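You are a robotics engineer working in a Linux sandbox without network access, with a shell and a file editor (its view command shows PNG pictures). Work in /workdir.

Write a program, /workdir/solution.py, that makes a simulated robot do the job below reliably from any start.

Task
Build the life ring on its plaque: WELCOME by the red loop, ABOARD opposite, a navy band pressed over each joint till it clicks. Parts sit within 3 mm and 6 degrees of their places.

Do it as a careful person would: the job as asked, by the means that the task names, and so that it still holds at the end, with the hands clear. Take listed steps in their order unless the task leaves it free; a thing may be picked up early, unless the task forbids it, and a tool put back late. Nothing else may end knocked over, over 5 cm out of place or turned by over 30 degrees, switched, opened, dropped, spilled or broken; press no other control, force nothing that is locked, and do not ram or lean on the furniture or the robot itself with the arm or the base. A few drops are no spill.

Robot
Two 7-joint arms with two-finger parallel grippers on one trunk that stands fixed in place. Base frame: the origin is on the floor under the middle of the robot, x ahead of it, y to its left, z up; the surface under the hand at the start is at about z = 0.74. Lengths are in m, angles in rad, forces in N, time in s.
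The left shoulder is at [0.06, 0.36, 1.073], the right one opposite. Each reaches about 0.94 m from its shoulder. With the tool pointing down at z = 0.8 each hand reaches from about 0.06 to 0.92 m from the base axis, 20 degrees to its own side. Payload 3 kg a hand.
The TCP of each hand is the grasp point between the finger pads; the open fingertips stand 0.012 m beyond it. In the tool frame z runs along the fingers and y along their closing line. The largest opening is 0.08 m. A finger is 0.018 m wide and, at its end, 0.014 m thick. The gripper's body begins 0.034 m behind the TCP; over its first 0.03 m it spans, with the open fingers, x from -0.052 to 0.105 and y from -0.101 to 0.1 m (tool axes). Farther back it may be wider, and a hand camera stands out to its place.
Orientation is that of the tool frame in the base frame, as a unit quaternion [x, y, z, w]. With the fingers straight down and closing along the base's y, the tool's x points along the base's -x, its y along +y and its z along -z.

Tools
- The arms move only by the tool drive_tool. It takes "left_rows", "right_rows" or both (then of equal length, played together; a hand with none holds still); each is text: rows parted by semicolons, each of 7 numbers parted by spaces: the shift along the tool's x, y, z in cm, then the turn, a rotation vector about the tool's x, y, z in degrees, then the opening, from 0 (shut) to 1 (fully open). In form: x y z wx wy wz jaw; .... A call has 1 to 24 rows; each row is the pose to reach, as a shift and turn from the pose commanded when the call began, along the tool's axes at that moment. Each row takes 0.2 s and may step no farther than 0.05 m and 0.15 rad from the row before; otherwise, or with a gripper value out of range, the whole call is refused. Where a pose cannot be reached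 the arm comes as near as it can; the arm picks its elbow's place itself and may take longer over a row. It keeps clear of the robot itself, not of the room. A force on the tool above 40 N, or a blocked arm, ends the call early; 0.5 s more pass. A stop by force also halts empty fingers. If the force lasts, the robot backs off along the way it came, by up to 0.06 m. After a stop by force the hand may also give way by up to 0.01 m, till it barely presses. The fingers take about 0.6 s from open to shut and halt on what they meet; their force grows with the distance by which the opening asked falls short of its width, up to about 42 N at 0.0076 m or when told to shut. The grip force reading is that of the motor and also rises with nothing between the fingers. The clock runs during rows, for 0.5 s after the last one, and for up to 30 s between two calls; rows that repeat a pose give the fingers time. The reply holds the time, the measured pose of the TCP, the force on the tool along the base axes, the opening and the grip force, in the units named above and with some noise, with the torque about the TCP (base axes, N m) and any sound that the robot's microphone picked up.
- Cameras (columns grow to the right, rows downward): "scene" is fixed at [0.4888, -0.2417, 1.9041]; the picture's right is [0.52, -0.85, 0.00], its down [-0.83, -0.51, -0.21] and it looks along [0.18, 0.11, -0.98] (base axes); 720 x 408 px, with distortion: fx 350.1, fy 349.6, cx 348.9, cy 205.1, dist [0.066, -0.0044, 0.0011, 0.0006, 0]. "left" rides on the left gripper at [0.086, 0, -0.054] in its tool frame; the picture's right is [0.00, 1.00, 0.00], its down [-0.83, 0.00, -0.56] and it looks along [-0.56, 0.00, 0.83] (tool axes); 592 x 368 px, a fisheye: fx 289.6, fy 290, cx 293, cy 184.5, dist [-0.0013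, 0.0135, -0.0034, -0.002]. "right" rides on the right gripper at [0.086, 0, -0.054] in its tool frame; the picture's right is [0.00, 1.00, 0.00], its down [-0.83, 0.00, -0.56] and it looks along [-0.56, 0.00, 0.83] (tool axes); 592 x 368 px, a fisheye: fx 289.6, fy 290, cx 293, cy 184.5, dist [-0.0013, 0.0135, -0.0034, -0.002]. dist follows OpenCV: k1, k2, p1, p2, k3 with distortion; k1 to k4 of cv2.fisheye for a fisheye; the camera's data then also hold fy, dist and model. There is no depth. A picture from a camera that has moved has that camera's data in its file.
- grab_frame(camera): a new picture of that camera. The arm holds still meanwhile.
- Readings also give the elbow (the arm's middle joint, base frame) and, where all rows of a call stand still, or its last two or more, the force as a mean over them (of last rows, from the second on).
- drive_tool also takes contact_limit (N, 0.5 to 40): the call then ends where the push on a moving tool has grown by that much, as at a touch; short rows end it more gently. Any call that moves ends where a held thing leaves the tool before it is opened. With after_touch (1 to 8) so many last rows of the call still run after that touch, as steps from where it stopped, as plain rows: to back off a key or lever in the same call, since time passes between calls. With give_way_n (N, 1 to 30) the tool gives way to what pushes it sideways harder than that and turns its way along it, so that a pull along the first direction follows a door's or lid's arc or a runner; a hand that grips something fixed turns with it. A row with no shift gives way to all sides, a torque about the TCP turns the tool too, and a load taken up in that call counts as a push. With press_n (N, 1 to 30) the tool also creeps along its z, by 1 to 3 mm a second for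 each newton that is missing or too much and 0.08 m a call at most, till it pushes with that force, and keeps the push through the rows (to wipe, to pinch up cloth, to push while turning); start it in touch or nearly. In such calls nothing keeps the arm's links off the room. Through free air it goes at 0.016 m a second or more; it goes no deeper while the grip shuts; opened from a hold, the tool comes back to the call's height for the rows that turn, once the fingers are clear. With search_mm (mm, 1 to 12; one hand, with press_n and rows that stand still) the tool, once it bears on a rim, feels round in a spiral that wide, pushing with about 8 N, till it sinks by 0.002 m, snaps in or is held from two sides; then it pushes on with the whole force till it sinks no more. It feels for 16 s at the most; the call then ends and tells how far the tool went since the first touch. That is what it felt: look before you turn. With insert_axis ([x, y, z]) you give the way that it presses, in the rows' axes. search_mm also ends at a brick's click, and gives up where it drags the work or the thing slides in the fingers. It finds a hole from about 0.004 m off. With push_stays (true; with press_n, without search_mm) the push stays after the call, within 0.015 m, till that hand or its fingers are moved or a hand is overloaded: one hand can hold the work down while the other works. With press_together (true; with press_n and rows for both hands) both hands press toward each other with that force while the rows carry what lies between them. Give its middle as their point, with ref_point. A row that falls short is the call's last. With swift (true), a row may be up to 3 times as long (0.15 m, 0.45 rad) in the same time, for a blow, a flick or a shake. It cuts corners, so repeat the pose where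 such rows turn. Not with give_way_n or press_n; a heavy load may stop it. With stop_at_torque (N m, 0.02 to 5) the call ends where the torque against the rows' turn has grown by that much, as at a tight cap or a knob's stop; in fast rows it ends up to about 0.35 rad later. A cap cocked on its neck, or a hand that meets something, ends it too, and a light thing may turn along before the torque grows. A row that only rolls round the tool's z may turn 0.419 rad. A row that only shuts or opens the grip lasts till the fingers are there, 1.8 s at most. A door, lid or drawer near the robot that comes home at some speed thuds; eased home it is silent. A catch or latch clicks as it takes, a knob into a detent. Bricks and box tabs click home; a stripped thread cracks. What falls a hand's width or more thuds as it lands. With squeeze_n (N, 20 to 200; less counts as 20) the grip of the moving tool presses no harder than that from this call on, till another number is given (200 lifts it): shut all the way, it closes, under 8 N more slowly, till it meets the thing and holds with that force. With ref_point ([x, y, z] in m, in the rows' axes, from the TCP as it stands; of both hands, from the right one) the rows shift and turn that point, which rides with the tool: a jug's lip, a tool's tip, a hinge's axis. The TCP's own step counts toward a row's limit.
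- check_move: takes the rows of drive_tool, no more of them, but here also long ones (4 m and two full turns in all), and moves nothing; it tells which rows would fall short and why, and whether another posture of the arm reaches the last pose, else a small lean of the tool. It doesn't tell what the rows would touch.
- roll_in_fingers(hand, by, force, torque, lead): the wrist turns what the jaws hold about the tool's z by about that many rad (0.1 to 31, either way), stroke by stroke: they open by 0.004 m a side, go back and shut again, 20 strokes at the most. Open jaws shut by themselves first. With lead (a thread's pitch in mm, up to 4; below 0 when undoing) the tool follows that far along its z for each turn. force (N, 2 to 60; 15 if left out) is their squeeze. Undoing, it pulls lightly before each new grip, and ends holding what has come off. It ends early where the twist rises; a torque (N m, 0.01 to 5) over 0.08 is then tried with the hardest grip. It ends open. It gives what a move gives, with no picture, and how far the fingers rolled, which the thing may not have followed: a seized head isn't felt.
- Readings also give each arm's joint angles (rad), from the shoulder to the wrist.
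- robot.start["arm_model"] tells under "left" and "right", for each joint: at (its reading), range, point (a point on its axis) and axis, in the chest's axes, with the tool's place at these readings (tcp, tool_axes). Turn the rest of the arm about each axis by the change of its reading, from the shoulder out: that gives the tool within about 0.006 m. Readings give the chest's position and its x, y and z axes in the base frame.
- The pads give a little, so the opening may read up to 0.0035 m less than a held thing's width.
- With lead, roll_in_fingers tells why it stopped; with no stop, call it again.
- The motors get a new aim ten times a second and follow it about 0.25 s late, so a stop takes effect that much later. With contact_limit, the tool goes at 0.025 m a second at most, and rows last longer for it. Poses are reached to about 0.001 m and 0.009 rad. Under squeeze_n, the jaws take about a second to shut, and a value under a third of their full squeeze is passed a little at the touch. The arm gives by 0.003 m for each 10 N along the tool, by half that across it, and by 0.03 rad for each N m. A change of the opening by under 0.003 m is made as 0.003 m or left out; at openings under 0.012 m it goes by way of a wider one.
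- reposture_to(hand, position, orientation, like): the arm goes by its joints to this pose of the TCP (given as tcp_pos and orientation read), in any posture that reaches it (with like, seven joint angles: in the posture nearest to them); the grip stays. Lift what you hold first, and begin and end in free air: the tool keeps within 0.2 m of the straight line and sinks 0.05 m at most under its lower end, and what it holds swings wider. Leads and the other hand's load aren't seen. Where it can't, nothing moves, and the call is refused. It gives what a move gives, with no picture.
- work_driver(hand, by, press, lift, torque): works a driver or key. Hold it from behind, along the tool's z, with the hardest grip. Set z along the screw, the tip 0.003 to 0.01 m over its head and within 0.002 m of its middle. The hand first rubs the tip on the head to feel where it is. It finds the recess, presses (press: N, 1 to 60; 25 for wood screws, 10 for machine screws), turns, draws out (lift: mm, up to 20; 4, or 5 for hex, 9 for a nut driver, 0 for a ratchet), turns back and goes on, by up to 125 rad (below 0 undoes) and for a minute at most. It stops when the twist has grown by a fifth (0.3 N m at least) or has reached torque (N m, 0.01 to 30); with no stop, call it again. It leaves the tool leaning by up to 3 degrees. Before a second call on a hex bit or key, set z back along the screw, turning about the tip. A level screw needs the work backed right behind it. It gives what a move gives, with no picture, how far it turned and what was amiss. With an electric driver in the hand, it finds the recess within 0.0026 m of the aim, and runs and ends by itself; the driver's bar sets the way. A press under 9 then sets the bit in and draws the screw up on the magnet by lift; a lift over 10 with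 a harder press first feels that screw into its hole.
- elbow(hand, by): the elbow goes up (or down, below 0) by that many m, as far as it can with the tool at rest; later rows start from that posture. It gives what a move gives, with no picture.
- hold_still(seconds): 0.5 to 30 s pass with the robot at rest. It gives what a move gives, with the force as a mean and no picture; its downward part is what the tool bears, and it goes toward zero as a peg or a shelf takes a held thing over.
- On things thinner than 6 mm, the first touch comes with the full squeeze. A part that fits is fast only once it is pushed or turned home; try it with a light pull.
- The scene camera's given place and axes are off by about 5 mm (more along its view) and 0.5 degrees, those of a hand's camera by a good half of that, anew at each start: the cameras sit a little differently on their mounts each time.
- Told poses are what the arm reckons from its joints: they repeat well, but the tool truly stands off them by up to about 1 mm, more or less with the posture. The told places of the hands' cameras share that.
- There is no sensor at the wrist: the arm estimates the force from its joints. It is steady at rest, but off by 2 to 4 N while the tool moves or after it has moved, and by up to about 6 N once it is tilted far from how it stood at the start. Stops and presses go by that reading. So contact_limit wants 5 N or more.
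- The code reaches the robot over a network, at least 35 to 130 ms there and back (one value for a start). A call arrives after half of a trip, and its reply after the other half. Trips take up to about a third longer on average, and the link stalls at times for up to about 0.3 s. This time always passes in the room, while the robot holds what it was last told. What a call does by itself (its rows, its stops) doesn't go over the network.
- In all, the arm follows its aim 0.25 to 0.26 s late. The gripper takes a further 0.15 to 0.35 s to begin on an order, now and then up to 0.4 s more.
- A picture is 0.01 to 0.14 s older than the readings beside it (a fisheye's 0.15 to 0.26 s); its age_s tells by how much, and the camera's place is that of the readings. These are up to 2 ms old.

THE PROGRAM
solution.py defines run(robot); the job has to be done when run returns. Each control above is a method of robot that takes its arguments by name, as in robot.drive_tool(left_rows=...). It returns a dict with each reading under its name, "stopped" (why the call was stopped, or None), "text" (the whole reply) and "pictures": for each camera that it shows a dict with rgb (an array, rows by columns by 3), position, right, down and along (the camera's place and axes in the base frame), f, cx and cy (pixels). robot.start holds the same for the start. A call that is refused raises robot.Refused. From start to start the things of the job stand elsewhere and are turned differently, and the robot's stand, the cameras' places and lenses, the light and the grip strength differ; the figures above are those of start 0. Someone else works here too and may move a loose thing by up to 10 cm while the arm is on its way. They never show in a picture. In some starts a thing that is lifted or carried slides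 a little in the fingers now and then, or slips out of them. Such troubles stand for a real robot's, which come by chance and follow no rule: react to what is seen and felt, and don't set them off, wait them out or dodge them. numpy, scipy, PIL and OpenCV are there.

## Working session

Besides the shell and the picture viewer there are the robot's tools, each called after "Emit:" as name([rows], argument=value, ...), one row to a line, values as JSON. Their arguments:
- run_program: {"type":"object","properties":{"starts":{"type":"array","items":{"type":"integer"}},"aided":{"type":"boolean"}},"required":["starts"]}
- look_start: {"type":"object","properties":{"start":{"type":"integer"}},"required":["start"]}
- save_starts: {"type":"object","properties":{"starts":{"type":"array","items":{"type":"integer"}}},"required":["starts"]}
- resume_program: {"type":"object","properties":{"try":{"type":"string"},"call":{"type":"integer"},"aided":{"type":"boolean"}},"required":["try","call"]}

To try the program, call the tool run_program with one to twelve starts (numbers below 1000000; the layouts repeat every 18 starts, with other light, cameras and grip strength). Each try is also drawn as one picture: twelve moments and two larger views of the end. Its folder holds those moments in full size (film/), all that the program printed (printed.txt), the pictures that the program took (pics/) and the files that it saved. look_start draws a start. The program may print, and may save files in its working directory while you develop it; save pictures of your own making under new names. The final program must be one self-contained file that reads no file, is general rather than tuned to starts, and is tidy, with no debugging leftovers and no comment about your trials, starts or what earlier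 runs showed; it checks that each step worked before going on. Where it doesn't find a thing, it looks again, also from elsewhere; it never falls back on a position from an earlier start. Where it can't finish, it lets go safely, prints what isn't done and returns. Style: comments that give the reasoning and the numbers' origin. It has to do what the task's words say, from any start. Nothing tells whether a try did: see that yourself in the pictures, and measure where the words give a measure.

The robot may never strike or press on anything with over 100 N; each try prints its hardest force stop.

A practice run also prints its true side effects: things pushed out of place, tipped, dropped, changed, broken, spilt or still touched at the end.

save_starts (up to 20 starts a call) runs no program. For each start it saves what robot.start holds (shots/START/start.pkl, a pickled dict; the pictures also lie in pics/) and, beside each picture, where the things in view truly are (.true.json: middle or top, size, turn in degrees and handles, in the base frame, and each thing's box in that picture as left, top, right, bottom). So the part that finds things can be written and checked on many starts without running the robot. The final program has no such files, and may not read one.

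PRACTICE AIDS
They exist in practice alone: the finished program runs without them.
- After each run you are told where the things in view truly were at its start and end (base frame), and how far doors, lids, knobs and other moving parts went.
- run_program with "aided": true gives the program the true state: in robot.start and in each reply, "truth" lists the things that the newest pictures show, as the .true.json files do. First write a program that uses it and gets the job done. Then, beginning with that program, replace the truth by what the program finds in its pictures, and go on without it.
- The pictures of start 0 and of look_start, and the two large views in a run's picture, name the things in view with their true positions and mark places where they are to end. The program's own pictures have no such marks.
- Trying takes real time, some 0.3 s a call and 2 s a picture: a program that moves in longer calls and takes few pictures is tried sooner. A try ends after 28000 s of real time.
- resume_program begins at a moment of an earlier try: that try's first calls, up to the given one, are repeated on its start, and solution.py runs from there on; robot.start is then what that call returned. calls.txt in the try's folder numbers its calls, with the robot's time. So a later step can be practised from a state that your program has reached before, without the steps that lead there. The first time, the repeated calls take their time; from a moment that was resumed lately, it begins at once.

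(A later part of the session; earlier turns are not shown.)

```bash
cd /workdir && cat dev/p7_job.py
```

```text
# --------------------------------------------------------------------------------------
# The job
# --------------------------------------------------------------------------------------

TOUCH = 7           # N; the force estimate wanders by up to 4 N in motion
SEATING_FORCE = 10  # N; a quarter slides onto its pegs freely
CLICK_FORCE = 30    # N; push fits want up to 24 N, and the estimate may be 6 N off
TOLERANCE = 3 * MM, 6 * DEG      # the task's
TRUE_ENOUGH = 2 * MM      # the tolerance, less twice what the cameras may be off
MAX_SETBACKS = 10   # over any one part

# A picture that shows nothing useful can also make a fit's arithmetic fail.
TROUBLES = Setback, ValueError, IndexError, cv2.error


class Job:
    def __init__(self, robot):
        readings = dict(robot.start)
        self.arms = [Arm(robot, side, readings) for side in ("left", "right")]
        self.room = Room(self.arms)
        self.home = None        # where the plaque stood before the robot first slid it
        self.surveys = 0        # made so far

    # ---- moving ----

    def travel(self, arm, goal, joints=None):
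        if joints is None:
            joints = self.room.postures(arm, [[goal]])[0]
        for pose, posture in self.room.route(arm, goal, joints):
            if not arm.swing_to(pose, posture):
                raise Setback(f"the {arm.side} arm was stopped on its way")

    def park(self, arm):
        """Out of the other arm's way; from there the camera sees its half of the table."""
        goal = tool_at(PARKED * (1, arm.model.outward, 1))
        if gap(arm.pose, goal)[0] > 0.01:
            self.travel(arm, goal)

    def make_way_for(self, arm):
        for other in self.arms:
            if other is not arm:
                self.park(other)

    @staticmethod
    def feel_to(arm, goal):
        """Slides until something is touched; tells whether the goal was reached. A first
        stop can come from the force estimate alone, so it is tried once more from there."""
        for _ in range(2):
            if arm.slide(goal, contact_limit=TOUCH) or gap(arm.pose, goal)[0] < 1.5 * MM:
                return True
        return False

    # ---- looking ----

    def look_at(self, arm, place, yaw=0.0, pitch=0.0, distance=0.11):
        """A picture with that place in its middle, from as near that as the arm can come."""
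        self.make_way_for(arm)
        away = unit((place - arm.model.shoulder) * (1, 1, 0))
        aim = tool_at(place, np.arctan2(away[1], away[0]) + yaw * arm.model.outward)
        poses = [shift(*back * (0.4 * UP - away)) @ aim @ turn(y=pitch) @ shift(z=-distance)
                 for back in np.arange(0, 0.25, 0.03)]
        gaps = self.room.clearance(poses, arm.width, self.room.cloud())
        for pose, joints, room in zip(poses, self.room.postures(arm, [[p] for p in poses]), gaps):
            if np.isfinite(joints[0]) and room > 0.025:
                self.travel(arm, pose, joints)
                arm.wait()
                return [arm.look()]
        return []

    def overlook(self):
        """Pictures of the whole table from the height at which the hands start. Each survey
        stands and turns a little differently, so that a finger never hides the same spot."""
        back, twist = 0.04 * (self.surveys % 3), 0.25 * (0, 1, -1, 2)[self.surveys % 4]
        self.surveys += 1
        views = []
        for arm in sorted(self.arms, key=lambda arm: -arm.pose[0, 3]):
            self.make_way_for(arm)
            side = arm.model.outward
            for x, y, yaw in ((0.60, 0.10, -0.3), (0.70, 0.24, 0.9), (0.70, 0.34, -0.4)):
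                self.travel(arm, tool_at((x - back, y * side, 1.0), (yaw + twist) * side))
                arm.wait()
                views.append(arm.look())
            self.park(arm)
            arm.wait()
            views.append(arm.look())
        return views

    def calibrate(self, arm):
        """Corrects the camera's mount: the plaque has to be in one place from all sides.
        Turns about the tool show the error across it, pitches the error along it."""
        plaque = self.room.plaque
        views = [view for yaw, pitch in ((1.3, 0), (0, 0.45), (-1.3, -0.25), (-2.8, 0))
                 for view in self.look_at(arm, plaque.place, yaw, pitch)]
        plaque, score = fit(plaque, views, self.room.seated, FLAT, (14, 12, 9, 6, 4, 3, 2), True)
        if score < FOUND:
            arm.mount = np.eye(4)
            raise Setback("the plaque is not where it was seen")
        arm.calibrated = True
        self.room.plaque, self.room.table = plaque, plaque.place[2] - PLAQUE_THICKNESS
        return views

    def survey(self):
        room, views = self.room, self.overlook()
        room.wall, room.leaflet = find_wall(views, room.table), find_leaflet(views, room.table)
        room.near_corner = find_table_edges(views, room.table)
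        room.boards, room.loose = find_boards(views, room.table), []
        plaque, score = find_plaque(views, room.table, room.filled)
        if score < FOUND:
            raise Setback("the plaque was not found")
        room.plaque = plaque
        for arm in self.arms:
            if not arm.calibrated:
                views += self.calibrate(arm)
        for shape, find in ((QUARTER, find_quarters), (BAND, find_bands)):
            wanted = [slot.name for slot in room.open_slots if slot.shape is shape]
            parts, total = self.find_parts(shape, find, views), len(room.loose) + len(wanted)
            while len(room.loose) < total and (part := next(parts, None)):
                listed = sum(other.name == part.name for other in room.loose)
                if part.name == UPTURNED or listed < wanted.count(part.name):
                    room.loose.append(part)

    def find_parts(self, shape, find, views):
        """Yields loose parts of one shape, the clearest first. Those that have fallen into a
        slot or onto something come later, and what is doubtful gets a closer look last."""
        room, doubtful = self.room, []

        def search(height, around=np.inf):
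            area = room.on_table(GRID, 0.01) & (norm(GRID - room.plaque.place[:2], axis=2) < around)
            return find(views, room.table + height, area, room.parts())

        def searches():
            yield search(0)
            near = nearest_views(views, room.plaque.place)
            yield [self.sight_seat(slot, near) for slot in room.open_slots if slot.shape is shape]
            # On the pegs, on the ring, against the rim; then on another loose part.
            yield from (search(height, 0.2) for height in (0.02, 0.04, 0))
            yield search(0.025)

        def is_new(part):
            return room.on_table(part.place, 0) and not any(map(part.overlaps, room.parts()))

        def ranked(fits):
            return (result for result in sorted(fits, key=lambda result: -result[1])
                    if result[1] > FAINT and is_new(result[0]))

        def named(part, pictures):
            return part if shape is BAND else Thing(read_quarter(part, pictures), shape, part.pose)

        for fits in searches():
            doubtful += [result for result in fits if result[1] <= SURE]
            yield from (named(part, views) for part, score in ranked(fits) if score > SURE)
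        for part, _ in itertools.islice(ranked(doubtful), 5):
            arm = min(self.arms, key=lambda arm: norm(arm.model.shoulder - part.place))
            close = self.look_at(arm, part.place) + self.look_at(arm, part.place, -1.4) or views
            level = part.at(frame(part.place, (0, 0, yaw_of(part.pose))))
            guesses = [part, level, part.at(part.pose @ UPSIDE_DOWN)]
            part, score = refit(guesses, close, room.parts(), [LOOSE])
            if score > FOUND and is_new(part):
                yield named(part, close)

    def sight(self, thing, views, hiding=()):
        """Measures a thing anew near where it was."""
        if not views:
            raise Setback(f"no camera can come near the {thing.name}")
        others = [*self.room.parts(but=thing), *hiding]
        measured, score = refit([thing], views, others, [FLAT if thing.shape is PLAQUE else LOOSE])
        if score < FOUND:
            raise Setback(f"the {thing.name} is not where it was seen")
        thing.pose = measured.pose

    def sight_load(self, arm, view):
        """Measures how the part sits in the fingers, and returns it in the base frame.
        It may have slid along its own arc or down, or swung about the line between the pads."""
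        load, pinch = arm.load, shift(z=PINCH_DEPTH)
        if not arm.holding:
            raise Setback(f"the {load.name} has left the fingers")
        swings = [pinch @ turn(y=angle * DEG) @ inv(pinch) for angle in (0, -20, 20)]
        slides = np.eye(4), shift(z=-7 * MM), on_arc(-7), on_arc(7)
        guesses = [load.at(arm.pose @ swung @ load.pose @ slid)
                   for swung, slid in itertools.product(swings, slides)]
        others = self.room.seated if load.shape is BAND else ()
        held, score = refit(guesses, [view], others, [HELD, LOOSE])
        if score < FOUND:
            raise Setback(f"the {held.name} has shifted in the fingers")
        arm.load = held.at(inv(arm.pose) @ held.pose)
        return held

    def sight_seat(self, slot, views):
        """The part in that slot as these pictures show it, and its score."""
        seat = self.room.seats(slot)[0]
        others = [part for part in self.room.parts() if gap(part.pose, seat)[0] > 0.01]
        return fit(Thing(slot.name, slot.shape, seat), views, others, SEATED, (7, 5, 3, 2))

    def check_seats(self, slots, views):
        """Measures these parts against the plaque, and returns how each stands off its seat.
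        The slot of one that is gone (the bare place scores up to 0.4) or astray is reopened."""
        room, errors = self.room, {}
        self.sight(room.plaque, views)
        for slot in slots:
            part, score = self.sight_seat(slot, views)
            seat = room.seats(slot)[0]
            astray = np.any(np.greater(gap(part.pose, seat), TOLERANCE))
            if score < 0.5 or (astray and score > FOUND):
                room.filled.remove(slot)
                raise Setback(f"the {slot.name} does not sit in its place")
            errors[slot] = offset_of(inv(seat) @ part.pose)[:2]
        return errors

    def inspect(self):
        """Checks all that has been fitted, from three sides."""
        place = self.room.plaque.place
        arm = min(self.arms, key=lambda arm: norm(arm.pose[:3, 3] - place))
        arm.set_jaw(FULL_OPENING)
        views = [view for yaw in (1.2, -0.5, -2.2)
                 for view in self.look_at(arm, place, yaw, distance=0.15)]      # the whole ring
        return self.check_seats(list(self.room.filled), views)

    # ---- handling ----

    def take_hold(self, arm, thing, grasp, then=LIFT):
        """Measures the thing from above and again from close by, then shuts the jaws on it.
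        Returns False if those closer looks call for another grasp."""
        room = self.room

        def posture():
            ways = room.workable(arm, thing.pose, [grasp], room.cloud(), then, MARGIN / 3)
            return next(ways, (None, None))[1]

        room.tried.append(thing.pose @ grasp.pose)
        self.make_way_for(arm)
        arm.set_jaw(grasp.opening)
        self.travel(arm, thing.pose @ grasp.pose @ shift(z=-HOVER), posture())
        arm.wait()
        views = [arm.look()]
        self.sight(thing, views)
        if thing.shape is QUARTER and read_quarter(thing, views) != thing.name:
            raise Setback(f"from close by, this is not the {thing.name}")
        if posture() is None:
            return False
        arrived = self.feel_to(arm, thing.pose @ grasp.pose @ shift(z=-HOVER / 2))
        self.sight(thing, [arm.look()])
        if not (arrived and self.feel_to(arm, thing.pose @ grasp.pose)):
            raise Setback(f"the hand met something on its way to the {thing.name}")
        arm.set_jaw(0)
        if not arm.holding:
            raise Setback(f"the fingers missed the {thing.name}")
        return True

    def lift(self, arm):
        lowest = apply(arm.pose, arm.load.cloud)[:, 2].min()
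        arm.rise(max(self.room.plaque.place[2] + CARRY - lowest, 0.03))
        self.sight_load(arm, arm.look())

    @staticmethod
    def let_go(arm):
        arm.set_jaw(min(arm.width + 0.014, FULL_OPENING))      # within the 16 mm kept free for it
        arm.load = None
        arm.slide(arm.pose @ shift(z=-HOVER))

    def turn_over(self, giver):
        """Passes a quarter held from below to the other hand, which takes it from its top."""
        taker = next(arm for arm in self.arms if arm is not giver)
        pose, grasp, giver_joints, taker_joints = self.room.meeting(giver, taker)
        part, giving = giver.load.at(pose), pose @ inv(giver.load.pose)
        apart = {taker: pose @ grasp.pose @ shift(z=-APART), giver: giving @ shift(z=-APART)}
        self.travel(giver, apart[giver], giver_joints)
        self.travel(taker, apart[taker], taker_joints)
        try:
            taker.set_jaw(grasp.opening)
            taker.slide(pose @ grasp.pose @ shift(z=-HOVER))
            giver.slide(giving)
            views = [taker.look()]
            self.sight(part, views)
            if self.feel_to(taker, part.pose @ grasp.pose):
                taker.set_jaw(0)
            if not taker.holding:
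                raise Setback("the quarter did not change hands")
            taker.load = Thing(read_quarter(part, views), QUARTER, inv(grasp.shut))
            self.let_go(giver)
        finally:
            for arm, tool in apart.items():
                arm.slide(tool)
        self.sight_load(taker, taker.look())
        self.set_down(taker, self.room.slots_for(taker.load.name))

    def set_down(self, arm, slots=()):
        self.make_way_for(arm)
        tool, joints, part = self.room.resting_place(arm, slots)
        self.travel(arm, shift(z=CARRY) @ tool, joints)
        arm.slide(tool, contact_limit=TOUCH)
        self.let_go(arm)
        self.room.loose.append(part)

    def nudge(self, arm, part, touch, joints, push):
        """Comes down beside a part and pushes it along."""
        self.room.tried.append(part.pose @ touch.pose)
        self.make_way_for(arm)
        arm.set_jaw(touch.opening)
        self.travel(arm, part.pose @ touch.pose @ shift(z=-HOVER), joints)
        arm.wait()
        self.sight(part, [arm.look()])
        if not self.feel_to(arm, part.pose @ touch.pose):
            raise Setback(f"the hand met something on its way to the {part.name}")
        arm.slide(push @ arm.pose, contact_limit=2 * TOUCH)
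        arm.slide(shift(*-6 * MM * unit(push[:3, 3])) @ arm.pose @ shift(z=-HOVER))

    def slide_plaque(self, goal):
        """Slides the plaque toward a pose; returns False if it offers no hold for that.
        Round pegs roll between the pads by up to a degree a centimetre and would drop out
        after 0.1 m, so one hold serves for 0.06 m at most."""
        plaque = self.room.plaque
        goal = between(plaque.pose, goal, int(gap(plaque.pose, goal)[0] / 0.061) + 2)[1]
        if not (hold := self.room.plaque_hold(goal)):
            return False
        (arm, grasp), move = hold, goal @ inv(plaque.pose)
        if self.take_hold(arm, plaque, grasp, move):
            self.home = plaque.place if self.home is None else self.home
            in_hand = inv(arm.pose) @ plaque.pose
            arm.slide(move @ arm.pose, speed=0.04)
            plaque.pose = frame((arm.pose @ in_hand)[:3, 3], rotvec_of(goal))
            self.let_go(arm)
            self.sight(plaque, [arm.look()])
        return True

    def sight_over_plaque(self, arm):
        """Part and plaque are measured in one picture, so the errors of camera and arm cancel."""
        view = arm.look()
        self.sight(self.room.plaque, [view], [self.sight_load(arm, view)])

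    def lower_into(self, arm, slot, number):
        """Brings the held part down to its seat. The pegs allow 0.8 mm, so it is measured
        once more from 5 mm over them, and again each time that it lands on top of them."""
        room = self.room

        def over_seat(height):
            return room.seats(slot)[number] @ shift(z=height) @ inv(arm.load.pose)

        def posture():
            way = [over_seat(CARRY), over_seat(0), over_seat(0) @ shift(z=-HOVER)]
            joints = room.postures(arm, [way])[0]
            gaps = room.clearance(way, arm.width, room.cloud(plaque=False))
            if np.isnan(joints[0]) or gaps.min() < MM:
                raise Setback(f"the {slot.name} cannot be fitted as it sits in the fingers")
            return joints

        self.travel(arm, over_seat(CARRY), posture())
        arm.wait()
        self.sight_over_plaque(arm)
        posture()
        arm.slide(over_seat(0.035))        # lined up while still over its neighbours
        for attempt in range(4):
            arm.slide(over_seat(PEG_HEIGHT + 5 * MM), contact_limit=TOUCH)
            self.sight_over_plaque(arm)
            posture()
            arm.slide(over_seat(PEG_HEIGHT + 3 * MM), contact_limit=TOUCH)
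            if not arm.slide(over_seat(0), contact_limit=TOUCH) and attempt >= 2 and arm.holding:
                arm.push(SEATING_FORCE, search_mm=3)        # sight alone has failed twice
            # On top of the pegs it stops 12 mm short; with a finger on the loop's block, up to 6.
            if arm.clicked or (arm.holding and (arm.pose - over_seat(0))[2, 3] < 6.5 * MM):
                return
        raise Setback(f"the {slot.name} does not go down into its place")

    def press_with_fingertips(self, arm, slot):
        """For a band that slid up between the pads: shut fingers push on its crown."""
        seat = self.room.seats(slot)[0]
        arm.set_jaw(0)
        arm.slide(tool_at(seat[:3, 3] + 0.06 * UP, yaw_of(arm.pose)))
        arm.rise(-0.018, contact_limit=TOUCH)        # tips 12 mm long, crown 32 mm high
        arm.push(CLICK_FORCE)
        arm.rise(0.045)
        arm.set_jaw(FULL_OPENING)

    def press_home(self, arm, slot):
        arm.push(CLICK_FORCE if slot.shape is BAND else SEATING_FORCE)
        self.let_go(arm)
        if slot.shape is BAND and not arm.clicked:
            self.press_with_fingertips(arm, slot)

    def count_as_fitted(self, arm, slot):
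        self.room.filled.append(slot)
        self.check_seats([slot], [arm.look()])
        self.room.tried = []

    def fit_part(self, arm, slot, number):
        self.lower_into(arm, slot, number)
        self.press_home(arm, slot)
        if slot.shape is BAND and not arm.clicked:
            raise Setback("the band did not click")
        self.count_as_fitted(arm, slot)

    def fit_in_place(self, arm, slot, number):
        """For a part that has fallen into its slot. A band may have clicked as the fingers shut
        over it, and would bring the ring along if lifted. So it is only lined up and pressed;
        if it then stays silent, it was fast already."""
        self.sight_over_plaque(arm)
        arm.slide(self.room.seats(slot)[number] @ inv(arm.load.pose), contact_limit=TOUCH)
        self.press_home(arm, slot)
        self.count_as_fitted(arm, slot)

    def next_part(self):
        """Takes a part that is due and fits it; or, where no one grasp serves for both, sets it
        down in front of the robot for the next round. What has fallen on the plaque goes first."""
        room, due = self.room, self.room.open_slots[0].name
        fallen = [part for part in room.loose if part.name == UPTURNED
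                  or norm((part.cloud - room.plaque.place)[:, :2], axis=1).min() < PLAQUE_RADIUS]
        parts = fallen or [part for part in room.loose if part.name == due]
        if not parts:
            raise Setback(f"no loose {due} was found")
        goal = room.plaque.pose if fallen else room.handy_plaque_pose()
        if goal is not room.plaque.pose and self.slide_plaque(goal):
            return
        slots = room.slots_for(due)
        pairs = sorted(itertools.product(self.arms, parts),
                       key=lambda pair: norm(pair[1].place - pair[0].model.shoulder))
        plans = itertools.chain(
            ((arm, part, room.direct_grasp(arm, part, slots))
             for arm, part in pairs if part.name == due),
            ((arm, part, room.fetching_grasp(arm, part)) for arm, part in pairs))
        arm, part, grasp = next((plan for plan in plans if plan[2]), (None,) * 3)
        if not grasp:
            for arm, part in pairs:
                if way := room.way_out(arm, part):
                    self.nudge(arm, part, *way)
                    raise Setback(f"the {part.name} had to be pushed clear")
            raise Setback(f"the {parts[0].name} lies where no hand can take it")
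        if self.take_hold(arm, part, grasp):
            room.loose.remove(part)
            arm.load, arm.clicked = part.at(inv(grasp.shut)), False
            slots = slots if part.name == due else []
            if seat := room.seat_under(part, slots):
                self.fit_in_place(arm, *seat)
                return
            self.lift(arm)
            if part.name == UPTURNED:
                self.turn_over(arm)
            elif grasp.true and (seat := room.seat_for(arm, part, slots, grasp)):
                self.fit_part(arm, *seat)
            else:
                self.set_down(arm, slots)

    # ---- the whole ----

    def fit_all(self, shape):
        for _ in range(30):      # a few slides of the plaque; four parts, each taken up a few times
            if all(slot.shape is not shape for slot in self.room.open_slots):
                return
            self.next_part()
        raise Setback("the parts keep being set down without being fitted")

    def put_plaque_back(self):
        """To within 0.02 m of where it stood, or as near as it can come without touching
        anything. It is not turned back, since a twist would force the ring out of true."""
        room = self.room
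        for _ in range(5):      # slides of 0.06 m; it was brought in by 0.3 m at most
            steps = np.linspace((self.home - room.plaque.place) * (1, 1, 0), 0, 12)
            goals = (shift(*step) @ room.plaque.pose for step in steps if norm(step) > 0.02)
            goal = next(filter(room.plaque_can_slide, goals), None)
            if goal is None or not self.slide_plaque(goal):
                return

    def true_up(self):
        """A band rides on a quarter, which shifts in its play on the pegs whenever the ring is
        touched. One that has come near the tolerance is drawn back: halfway only, since the
        quarter may carry a second band."""
        errors = self.inspect()
        for _ in range(3):
            slot = max(BAND_SLOTS, key=lambda slot: norm(errors[slot]))
            if norm(errors[slot]) < TRUE_ENOUGH:
                return
            band, plaque = along_ring(slot.degrees) @ shift(*errors[slot]), self.room.plaque
            grasps = [make_grasp(band @ base, BAND.width, pitch=pitch)
                      for pitch in (0, 10, 20) for base in crosswise(PINCH_HEIGHT + 2 * MM)]
            if not (hold := self.room.best_hold(grasps, plaque.pose)):
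                return
            arm, grasp = hold
            if self.take_hold(arm, plaque, grasp, np.eye(4)):
                arm.slide(plaque.pose @ band @ shift(*-errors[slot] / 2) @ inv(band) @ grasp.pose)
                self.let_go(arm)
            errors = self.inspect()

    def build(self):
        """Does what is still to do, from whatever state things are in."""
        room = self.room
        self.free_hands()
        self.survey()
        self.fit_all(QUARTER)
        if len(room.filled) == 4:      # the bands lock the quarters, so these are checked first
            self.inspect()
        self.fit_all(BAND)
        self.true_up()
        if self.home is not None:
            self.put_plaque_back()
            self.true_up()

    def free_hands(self):
        """A held part is set down in a free place or, failing that, right where it is.
        A band in its seat is left there, as it may be fast."""
        carrying = self.room.table + 0.085      # plaque, CARRY and the TCP's height over a part
        for arm in self.arms:
            if arm.load and self.room.seat_under(arm.load.at(arm.pose @ arm.load.pose), BAND_SLOTS):
                arm.load = None
            with contextlib.suppress(*TROUBLES):
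                if arm.load and arm.holding:
                    arm.rise(max(carrying - arm.pose[2, 3], 0))
                    self.set_down(arm)
            if arm.load and arm.holding:
                arm.rise(self.room.table - arm.pose[2, 3], contact_limit=TOUCH)
            if arm.holding or arm.pose[2, 3] < carrying:
                self.let_go(arm)
            arm.load = None
            arm.set_jaw(FULL_OPENING)

    def stand_clear(self):
        with contextlib.suppress(*TROUBLES):
            self.free_hands()
        for arm in sorted(self.arms, key=lambda arm: arm.pose[2, 3]):
            with contextlib.suppress(*TROUBLES):
                self.park(arm)


def run(robot):
    """Looks again after each setback, until the ring is built or one part keeps failing."""
    job, trouble = Job(robot), None
    setbacks = collections.Counter()      # by how many parts had been fitted
    while max(setbacks.values(), default=0) < MAX_SETBACKS:
        try:
            job.build()
            trouble = None
            break
        except TROUBLES as setback:
            trouble = str(setback)
            setbacks[len(job.room.filled)] += 1
            print(f"Looking again: {trouble}.")
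    job.stand_clear()
    if trouble is not None:
        missing = [f"{slot.name} at {slot.degrees} degrees" for slot in job.room.open_slots]
        print(f"Not done: {', '.join(missing) or 'putting the plaque back and the last check'}"
              f" ({trouble}).")
    elif sum(arm.clicks for arm in job.arms) < len(BAND_SLOTS):
        print("All parts were seen in their places, but not every band was heard to click.")
    else:
        print("The life ring is built: all parts were seen in their places, and the bands clicked.")
```

```bash
cd /workdir && cat dev/p5_arm.py dev/p3_vision.py
```

```text
# --------------------------------------------------------------------------------------
# Arms
# --------------------------------------------------------------------------------------

FULL_OPENING = 0.08
EASY_REACH = 0.76       # from the shoulder, fingers down on the table; 0.79 m at full stretch


class Setback(Exception):
    """A step did not work; the job looks again and goes on from what it finds."""


class Refusal(Setback):
    """The robot would not make a move."""


class Kinematics:
    """The arm's model from robot.start, worked for many postures at once."""

    def __init__(self, model, chest):
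        self.rest = np.array(model["at"])
        self.points = apply(chest, np.array(model["point"]))
        self.axes = unit(np.array(model["axis"]) @ chest[:3, :3].T)
        axes = Rotation.from_matrix(np.array(model["tool_axes"]).T)
        self.tool = chest @ frame(model["tcp"], axes.as_rotvec())
        self.shoulder = self.points[0]
        self.outward = np.sign(self.shoulder[1])
        # Near a joint's end the arm swings its elbow far out, so plans stay 0.2 rad inside
        # (0.3 at the last joint, which takes up the corrections).
        # By its links' offsets the elbow is straight at 0.47 rad; it stays bent too.
        self.limits = np.array(model["range"]) + (0.2, -0.2)
        self.limits[6] += (0.1, -0.1)
        self.limits[3, 0] = 0.47 + 0.25
        # Balls of 6 cm radius cover the links: (joint that moves it last, its middle).
        points, axes = self.points, self.axes
        forearm = axes[4] * np.sign(axes[4] @ (points[4] - points[3]))
        inner_side = axes[5] * np.sign(axes[5, 1]) * -self.outward
        self.balls = [(2, points[3] - 0.06 * axes[3]), (2, points[3] + 0.06 * axes[3]),
                      (3, points[4] - 0.28 * forearm), (4, points[4] - 0.2 * forearm),
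                      (4, points[4]), (4, points[4] + 0.075 * inner_side),
                      *((6, apply(self.tool, np.array([0, 0, z]))) for z in (-0.16, -0.225))]

    def links(self, joints):
        """How each link is displaced from the model's posture: (7, postures, 4, 4)."""
        moved, links = np.eye(4), []
        for point, axis, change in zip(self.points, self.axes, (joints - self.rest).T):
            own = np.tile(np.eye(4), (len(joints), 1, 1))
            own[:, :3, :3] = Rotation.from_rotvec(change[:, None] * axis).as_matrix()
            own[:, :3, 3] = point - own[:, :3, :3] @ point
            moved = moved @ own
            links.append(moved)
        return np.array(links)

    def bodies(self, joints):
        """The tool's pose and the balls' middles for each posture."""
        links = self.links(np.atleast_2d(joints))
        balls = [links[joint, :, :3] @ np.append(point, 1) for joint, point in self.balls]
        return links[6] @ self.tool, np.stack(balls, axis=1)

    def solve(self, tools, swivel):
        """Elbow-up postures for these tool poses, with joint 3 held at swivel (below 0 the
        elbow leans inward), and which of them are in reach. It takes damped Newton steps from
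        a half-stretched posture; a turn counts by the hand's length, 0.3 m."""
        tools = np.array(tools)
        wrists = tools[:, :3, 3] - 0.2 * tools[:, :3, 2] - self.shoulder
        heading = np.arctan2(wrists[:, 1], wrists[:, 0])
        yaw = np.arctan2(-tools[:, 0, 1], tools[:, 1, 1])
        joints = np.tile([0, 0.6, swivel, 1.8, 0, 0.8, 0], (len(tools), 1))
        joints[:, 0] = -self.outward * heading - swivel
        joints[:, 6] = self.outward * (yaw - heading)
        free = [0, 1, 3, 4, 5, 6]
        for _ in range(16):
            links = self.links(joints)
            now = links[6] @ self.tool
            twist = Rotation.from_matrix(tools[:, :3, :3] @ now[:, :3, :3].transpose(0, 2, 1))
            error = np.c_[tools[:, :3, 3] - now[:, :3, 3], 0.3 * twist.as_rotvec()]
            if abs(error).max() < 1e-5:
                break
            axes = np.einsum("jnab,jb->nja", links[free][..., :3, :3], self.axes[free])
            points = np.einsum("jnab,jb->nja", links[free][..., :3, :],
                               np.insert(self.points[free], 3, 1, axis=1))
            slopes = np.concatenate([np.cross(axes, now[:, None, :3, 3] - points), 0.3 * axes], 2)
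            step = np.linalg.solve(slopes @ slopes.transpose(0, 2, 1) + 1e-5 * np.eye(6),
                                   slopes @ error[..., None])[..., 0]
            joints[:, free] += step / np.maximum(abs(step).max(axis=1, keepdims=True) / 0.4, 1)
        middle = self.limits[6].mean()
        joints[:, 6] = middle + wrap(joints[:, 6] - middle)
        inside = np.all((joints > self.limits[:, 0]) & (joints < self.limits[:, 1]), axis=1)
        return joints, inside & (norm(error, axis=1) < 3e-4)


class Arm:
    def __init__(self, robot, side, readings):
        self.robot, self.side, self.readings = robot, side, readings
        axes = Rotation.from_matrix(np.array(readings["chest axes"]).T)
        chest = frame(readings["chest position"], axes.as_rotvec())
        self.model = Kinematics(readings["arm_model"][side], chest)
        self.camera = None          # its told place in the tool frame
        self.mount = np.eye(4)      # and how it truly stands off that
        self.calibrated = False
        self.jaw = self.width       # the opening that rows ask for
        self.load = None            # the part held, with its pose in the tool frame
        self.clicked = False        # since it took that part
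        self.clicks = 0             # in all

    @property
    def pose(self):
        axes = Rotation.from_quat(self.readings[self.side + "_orientation"])
        return frame(self.readings[self.side + "_tcp_pos"], axes.as_rotvec())

    @property
    def joints(self):
        return np.array(self.readings[self.side + "_joint angles"])

    @property
    def width(self):
        return self.readings[self.side + "_width"]

    @property
    def holding(self):
        return self.jaw == 0 and self.width > 0.018      # nothing is held by less than 25 mm

    @property
    def force(self):
        return np.array(self.readings[self.side + "_contact_force"])

    def call(self, control, **arguments):
        """Runs a control and tells whether it ran to its end."""
        try:
            reply = getattr(self.robot, control)(**arguments)
        except self.robot.Refused as refusal:
            raise Refusal(f"{control} was refused: {refusal}") from None
        self.readings.update(reply)
        if self.side + "_mean force" in reply:
            self.readings[self.side + "_contact_force"] = reply[self.side + "_mean force"]
        if any(sound in str(reply.get("heard")) for sound in ("snap", "click")):
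            self.clicked = True
            self.clicks += 1
        if "left the tool" in str(reply["stopped"]):
            self.wait(1)      # the fingers are still shutting
            if not self.holding:
                raise Setback(f"something slipped from the {self.side} hand")
        return not reply["stopped"]

    def drive(self, poses, **options):
        """Rows count from the pose last commanded, but are worked out from the measured one:
        so each call also takes out what the last one missed, and a push is kept up."""
        start = inv(self.pose)
        rows = [np.r_[offset_of(start @ pose) * np.repeat([100, 1 / DEG], 3),
                      min(self.jaw / FULL_OPENING, 1)] for pose in poses]
        text = "; ".join(" ".join(f"{number:.4f}" for number in row) for row in rows)
        return self.call("drive_tool", **{self.side + "_rows": text}, **options)

    def slide(self, goal, speed=0.08, **options):
        """A short straight move. Two rows at rest end it, since pictures are 0.26 s old."""
        distance, angle = gap(self.pose, goal)
        count = min(int(max(distance / (0.2 * speed), angle / 0.08)) + 1, 22)
        return self.drive(between(self.pose, goal, count + 1)[1:] + [goal, goal], **options)

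    def rise(self, height, **options):
        return self.slide(shift(z=height) @ self.pose, **options)

    def push(self, force, **options):
        """Pushes down for 2 s, then eases off. For each newton the joints give by 0.5 mm upward
        and 0.09 mm outward; the hand aims against both, so that the push itself is straight."""
        give = (0.5 * UP + 0.09 * unit((self.pose[:3, 3] - self.model.shoulder) * (1, 1, 0))) * MM
        axis = -unit(give) @ self.pose[:3, :3]
        self.drive([self.pose] * 10, press_n=force, insert_axis=axis.tolist(), **options)
        self.slide(shift(*give * max(self.force[2], 0)) @ self.pose)

    def set_jaw(self, opening):
        if opening != self.jaw:
            self.jaw = opening
            if not self.drive([self.pose] * 3):      # a stop may have halted the fingers
                self.drive([self.pose] * 3)

    def swing_to(self, tool, joints):
        """Goes by the joints. A wide swing that the robot refuses is made in two halves."""
        quaternion = Rotation.from_matrix(tool[:3, :3]).as_quat()
        try:
            return self.call("reposture_to", hand=self.side, position=tool[:3, 3].tolist(),
                             orientation=quaternion.tolist(), like=joints.tolist())
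        except Refusal:
            if abs(joints - self.joints).max() < 0.8:
                raise
        halfway = (self.joints + joints) / 2
        (midway,), _ = self.model.bodies(halfway)
        return self.swing_to(midway, halfway) and self.swing_to(tool, joints)

    def wait(self, seconds=0.5):
        self.call("hold_still", seconds=seconds)

    def look(self):
        return View(self, self.robot.grab_frame(camera=self.side)["pictures"][self.side])


# --------------------------------------------------------------------------------------
# Measuring: a shape's outline is fitted to the edges in the hand cameras' pictures
# --------------------------------------------------------------------------------------

class View:
    """One picture of a hand camera, with the hand's state when it was taken."""

    def __init__(self, arm, picture):
        self.arm, self.tool, self.opening = arm, arm.pose, arm.width
        if arm.camera is None:
            axes = Rotation.from_matrix(np.c_[picture["right"], picture["down"], picture["along"]])
            arm.camera = inv(self.tool) @ frame(picture["position"], axes.as_rotvec())
        self.focal = np.array([picture["f"], picture.get("fy", picture["f"])])
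        self.centre = np.array([picture["cx"], picture["cy"]])
        self.lens = np.r_[np.asarray(picture["dist"])[3::-1], 1]
        # Table, walls and hand are all nearly grey, so they give the colour cast.
        image = np.asarray(picture["rgb"], np.float32)
        samples = image[::4, ::4].reshape(-1, 3)
        greyness = samples.min(axis=1) / (samples.max(axis=1) + 10) * (samples.max(axis=1) < 250)
        grey = samples[greyness >= min(0.62, np.percentile(greyness, 90))].mean(axis=0) + 1
        gains = grey.mean() / grey
        self.image = np.minimum(image * gains, 255 * gains.min())      # glare stays white

    @property
    def pose(self):
        return self.tool @ self.arm.camera @ self.arm.mount

    def pixels(self, points):
        """Fisheye projection of points in the camera's frame."""
        radius = np.maximum(norm(points[..., :2], axis=-1), 1e-9)
        angle = np.minimum(np.arctan2(radius, points[..., 2]), 1.5)
        scale = angle * np.polyval(self.lens, angle ** 2) / radius
        return (points[..., :2] * scale[..., None] * self.focal + self.centre).astype(np.float32)

    def project(self, points):
        return self.pixels(apply(inv(self.pose), points))

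    def silhouette(self, hulls, pose):
        mask = np.zeros(self.image.shape[:2], np.uint8)
        for hull in np.round(self.project(apply(pose, hulls)) * 16).astype(np.int32):
            cv2.fillConvexPoly(mask, cv2.convexHull(hull), 1, shift=4)
        return mask

    def hand(self):
        """Pixels that show the hand itself, or the lens's dark rim from 1.09 rad off its axis."""
        boxes = hand_boxes(self.opening)
        # The body is drawn in slices, because the fisheye bends its long edges.
        cuts = np.linspace(*boxes[4, 1], 9)
        pieces = [*boxes[:4]] + [((-0.03, 0.03), span, (-0.09, boxes[4, 2, 1]))
                                 for span in zip(cuts, cuts[1:])]
        mask = self.silhouette(np.array([corners(box) for box in pieces]), self.tool)
        if not self.arm.calibrated:
            mask = grown(mask, 12)      # a mount that is 4 mm off, seen from 0.1 m
        rows, columns = np.indices(mask.shape)
        mask[np.hypot(columns - self.centre[0], rows - self.centre[1]) > 1.09 * self.focal[0]] = 1
        mask[[0, -1]] = mask[:, [0, -1]] = 1
        return grown(mask, 3)

    def hidden(self, things):
        masks = [grown(self.silhouette(thing.shape.hulls, thing.pose), 3) for thing in things]
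        return np.max([self.hand, *masks], axis=0)


def grown(mask, radius):
    return cv2.dilate(mask, cv2.getStructuringElement(cv2.MORPH_ELLIPSE, (2 * radius + 1,) * 2))


def sample(image, pixels, method=cv2.INTER_LINEAR):
    values = cv2.remap(image, pixels.reshape(len(pixels), -1, 2), None, method,
                       borderMode=cv2.BORDER_REPLICATE)
    return values.reshape(pixels.shape[:-1] + image.shape[2:])


def marked(mask, pixels):
    return sample(mask, pixels, cv2.INTER_NEAREST) > 0


def behind(points, eye, quarter):
    """Which points a quarter hides from an eye; rays are followed for its width and more."""
    points, eye = apply(inv(quarter.pose), points), apply(inv(quarter.pose), eye)
    inside = in_quarter(points + unit(eye - points) * np.arange(0, 0.08, 3 * MM)[:, None, None])
    return inside.any(axis=0) & ~inside[0]


def match_outline(view, thing, hidden, reach, quarters=()):
    """Looks for an edge within reach (pixels) of each visible piece of the outline.

    Returns the pieces' middles in the thing's frame, the normals of the planes through
    the camera and the edges found, the pieces' weights and which of them found an edge."""
    shape, pixel = thing.shape, 1 / view.focal[0]
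    to_camera = inv(view.pose) @ thing.pose
    middles = apply(to_camera, shape.edges[:, 0])
    runs, first, second = np.moveaxis(shape.edges[:, 1:] @ to_camera[:3, :3].T, 1, 0)
    facing = [np.sum(face * middles, axis=1) < 0 for face in (first, second)]
    crease = facing[0] & facing[1] & (np.sum(first * second, axis=1) < 0.3) & (not shape.contrast)
    rays = unit(middles)
    normals = np.cross(runs, rays)
    # Pieces shorter than 4 pixels share their evidence with their neighbours.
    weights = np.minimum(norm(normals, axis=1) / norm(middles, axis=1) / pixel / 4, 1)
    normals = unit(normals) * np.sign(np.sum(normals * (first + second), axis=1))[:, None]
    outside = view.pixels(rays + 2.5 * pixel * normals)
    itself = view.silhouette(shape.hulls, thing.pose)
    on_outline = (facing[0] != facing[1]) & ~marked(itself, outside)
    keep = (on_outline | crease) & ~marked(hidden, outside)
    for quarter in quarters:
        keep[keep] = ~behind(apply(view.pose, middles[keep]), view.pose[:3, 3], quarter)
    rays, normals, weights = rays[keep], normals[keep], weights[keep]
    if not len(rays):
        return rays, normals, weights, weights > 0

    steps = np.arange(-reach - 2, reach + 2.1, 0.5)
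    across = rays[:, None] + normals[:, None] * steps[:, None] * pixel
    along = np.cross(rays, normals)[:, None] * pixel
    profiles = np.mean([sample(view.image, view.pixels(across + k * along), cv2.INTER_CUBIC)
                        for k in (-1, 0, 1)], axis=0)
    slopes = 2 * gaussian_filter1d(profiles, 1.4, axis=1, order=1)
    if shape.contrast:
        strength = slopes @ shape.contrast
    else:
        # A white part is shaded toward its foot, so a change of hue says more than one of
        # light; and it is mostly, but not always, the lighter side of its outline.
        light = slopes.mean(axis=2, keepdims=True)
        strength = norm(0.45 * light + 1.3 * (slopes - light), axis=2)
        strength *= np.where((slopes.min(axis=2) < 0) | crease[keep, None], 1, 0.6)
    before, here, after = strength[:, :-2], strength[:, 1:-1], strength[:, 2:]
    merit = np.sqrt(np.clip(here, 0, 25)) * (here > before) * (here >= after)
    best = np.argmax(merit * np.exp(-0.5 * (steps[1:-1] / reach) ** 2), axis=1)
    before, here, after = (part[np.arange(len(best)), best] for part in (before, here, after))
    bend = np.minimum(before - 2 * here + after, -1e-6)
    offsets = steps[best + 1] + 0.25 * (before - after) / bend      # a parabola's peak
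    grain = np.clip(profiles.mean(axis=(1, 2)) / 25, 1.2, 3.5)      # in levels; less in the dark
    found = (here > grain) & (abs(offsets) <= reach)
    planes = normals - rays * (offsets * found)[:, None] * pixel
    return shape.edges[keep, 0], planes, weights, found


def misses(view, pose, middles, planes):
    """How far each piece lies from its edge (pixels), and the slopes of that by a small
    shift and turn of the thing (first six) and of the camera's mount (last six)."""
    to_camera = inv(view.pose) @ pose
    points, local = apply(to_camera, middles), planes @ to_camera[:3, :3]
    scale = view.focal[0] / norm(points, axis=1)
    slopes = np.c_[local, np.cross(middles, local), -planes, -np.cross(points, planes)]
    return np.sum(points * planes, axis=1) * scale, slopes * scale[:, None]


# How far a guess is trusted: three shifts (m) and three turns (rad).
LOOSE = (0.01, 0.01, 0.006, 0.15, 0.15, 0.2)
FLAT = (0.01, 0.01, 0.003, 0.002, 0.002, 0.1)
ON_GROUND = (0.01, 0.01, 0.0005, 0.002, 0.002, 0.1)
HELD = (0.003, 0.005, 0.005, 0.1, 0.004, 0.05)      # the pads leave a part no room to roll
SEATED = (0.003, 0.003, 0.003, 0.03, 0.03, 0.03)
MOUNT = (0.003,) * 3 + (0.006,) * 3      # the cameras' stated error on their mounts
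PIXEL_DOUBT = 1.0       # well over the grain, since errors along an outline go together

# Shares of an outline that lie on edges. True fits give 0.7 to 1; from afar, false ones up to 0.7.
FAINT, FOUND, SURE = 0.4, 0.6, 0.8


def fit(thing, views, others=(), doubt=LOOSE, reaches=(12, 8, 5, 3, 2), calibrate=False):
    """Returns the thing where its outline fits best, and the share of that outline which
    lies on an edge. Edges are sought within ever shorter reaches (pixels), and stray ones
    are weighted down. With calibrate, the camera's mount is corrected along with it."""
    # Where other things show, an outline is hidden or too faint; but a band stands out
    # against a quarter wherever it is in front.
    quarters = [other for other in others if thing.shape is BAND and other.shape is QUARTER
                and norm(other.place - thing.place) < 0.14]
    masks = [view.hidden([other for other in others if other not in quarters]) for view in views]
    arm, pose = views[0].arm, thing.pose
    size = 12 if calibrate else 6
    stiffness = (PIXEL_DOUBT / np.r_[doubt, MOUNT][:size]) ** 2
    for reach in reaches:
        matches = [match_outline(view, thing.at(pose), mask, reach, quarters)
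                   for view, mask in zip(views, masks)]
        for scale in np.geomspace(reach / 2, max(reach / 5, 0.5), 4):
            prior = np.r_[offset_of(inv(thing.pose) @ pose), offset_of(arm.mount)][:size]
            matrix, vector = np.diag(stiffness), stiffness * prior
            for view, (middles, planes, weights, found) in zip(views, matches):
                miss, slopes = misses(view, pose, middles, planes)
                weighted = slopes[:, :size].T * (weights * found / (1 + (miss / scale) ** 2))
                matrix, vector = matrix + weighted @ slopes[:, :size], vector + weighted @ miss
            step = -np.linalg.solve(matrix, vector)
            pose = pose @ frame(step[:3], step[3:6])
            if calibrate:
                arm.mount = arm.mount @ frame(step[6:9], step[9:])
    agreeing = visible = 0
    for view, (middles, planes, weights, found) in zip(views, matches):
        agreeing += np.sum(weights * found * (abs(misses(view, pose, middles, planes)[0]) < 1.2))
        visible += np.sum(weights)
    # A scrap of outline proves nothing: under 60 pixels of it count as unmatched.
    return thing.at(pose), agreeing / max(visible, 15)


def best_of(fits):
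    return max(fits, key=lambda result: result[1])


def refit(guesses, views, others, doubts):
    """Fits a thing whose pose was known: first near the first guess, with the first doubt.
    While edges stay unmatched it searches wider, and takes only what fits clearly better."""
    searches = (6, 4, 3, 2), (14, 10, 7, 4, 3, 2), (32, 24, 18, 12, 8, 5, 3, 2)
    best = None, -1
    for doubt, reaches, guess in itertools.product(doubts, searches, guesses):
        found = fit(guess, views, others, doubt, reaches)
        best = found if found[1] > best[1] + 0.03 else best
        if best[1] > 0.9:
            break
    return best
```

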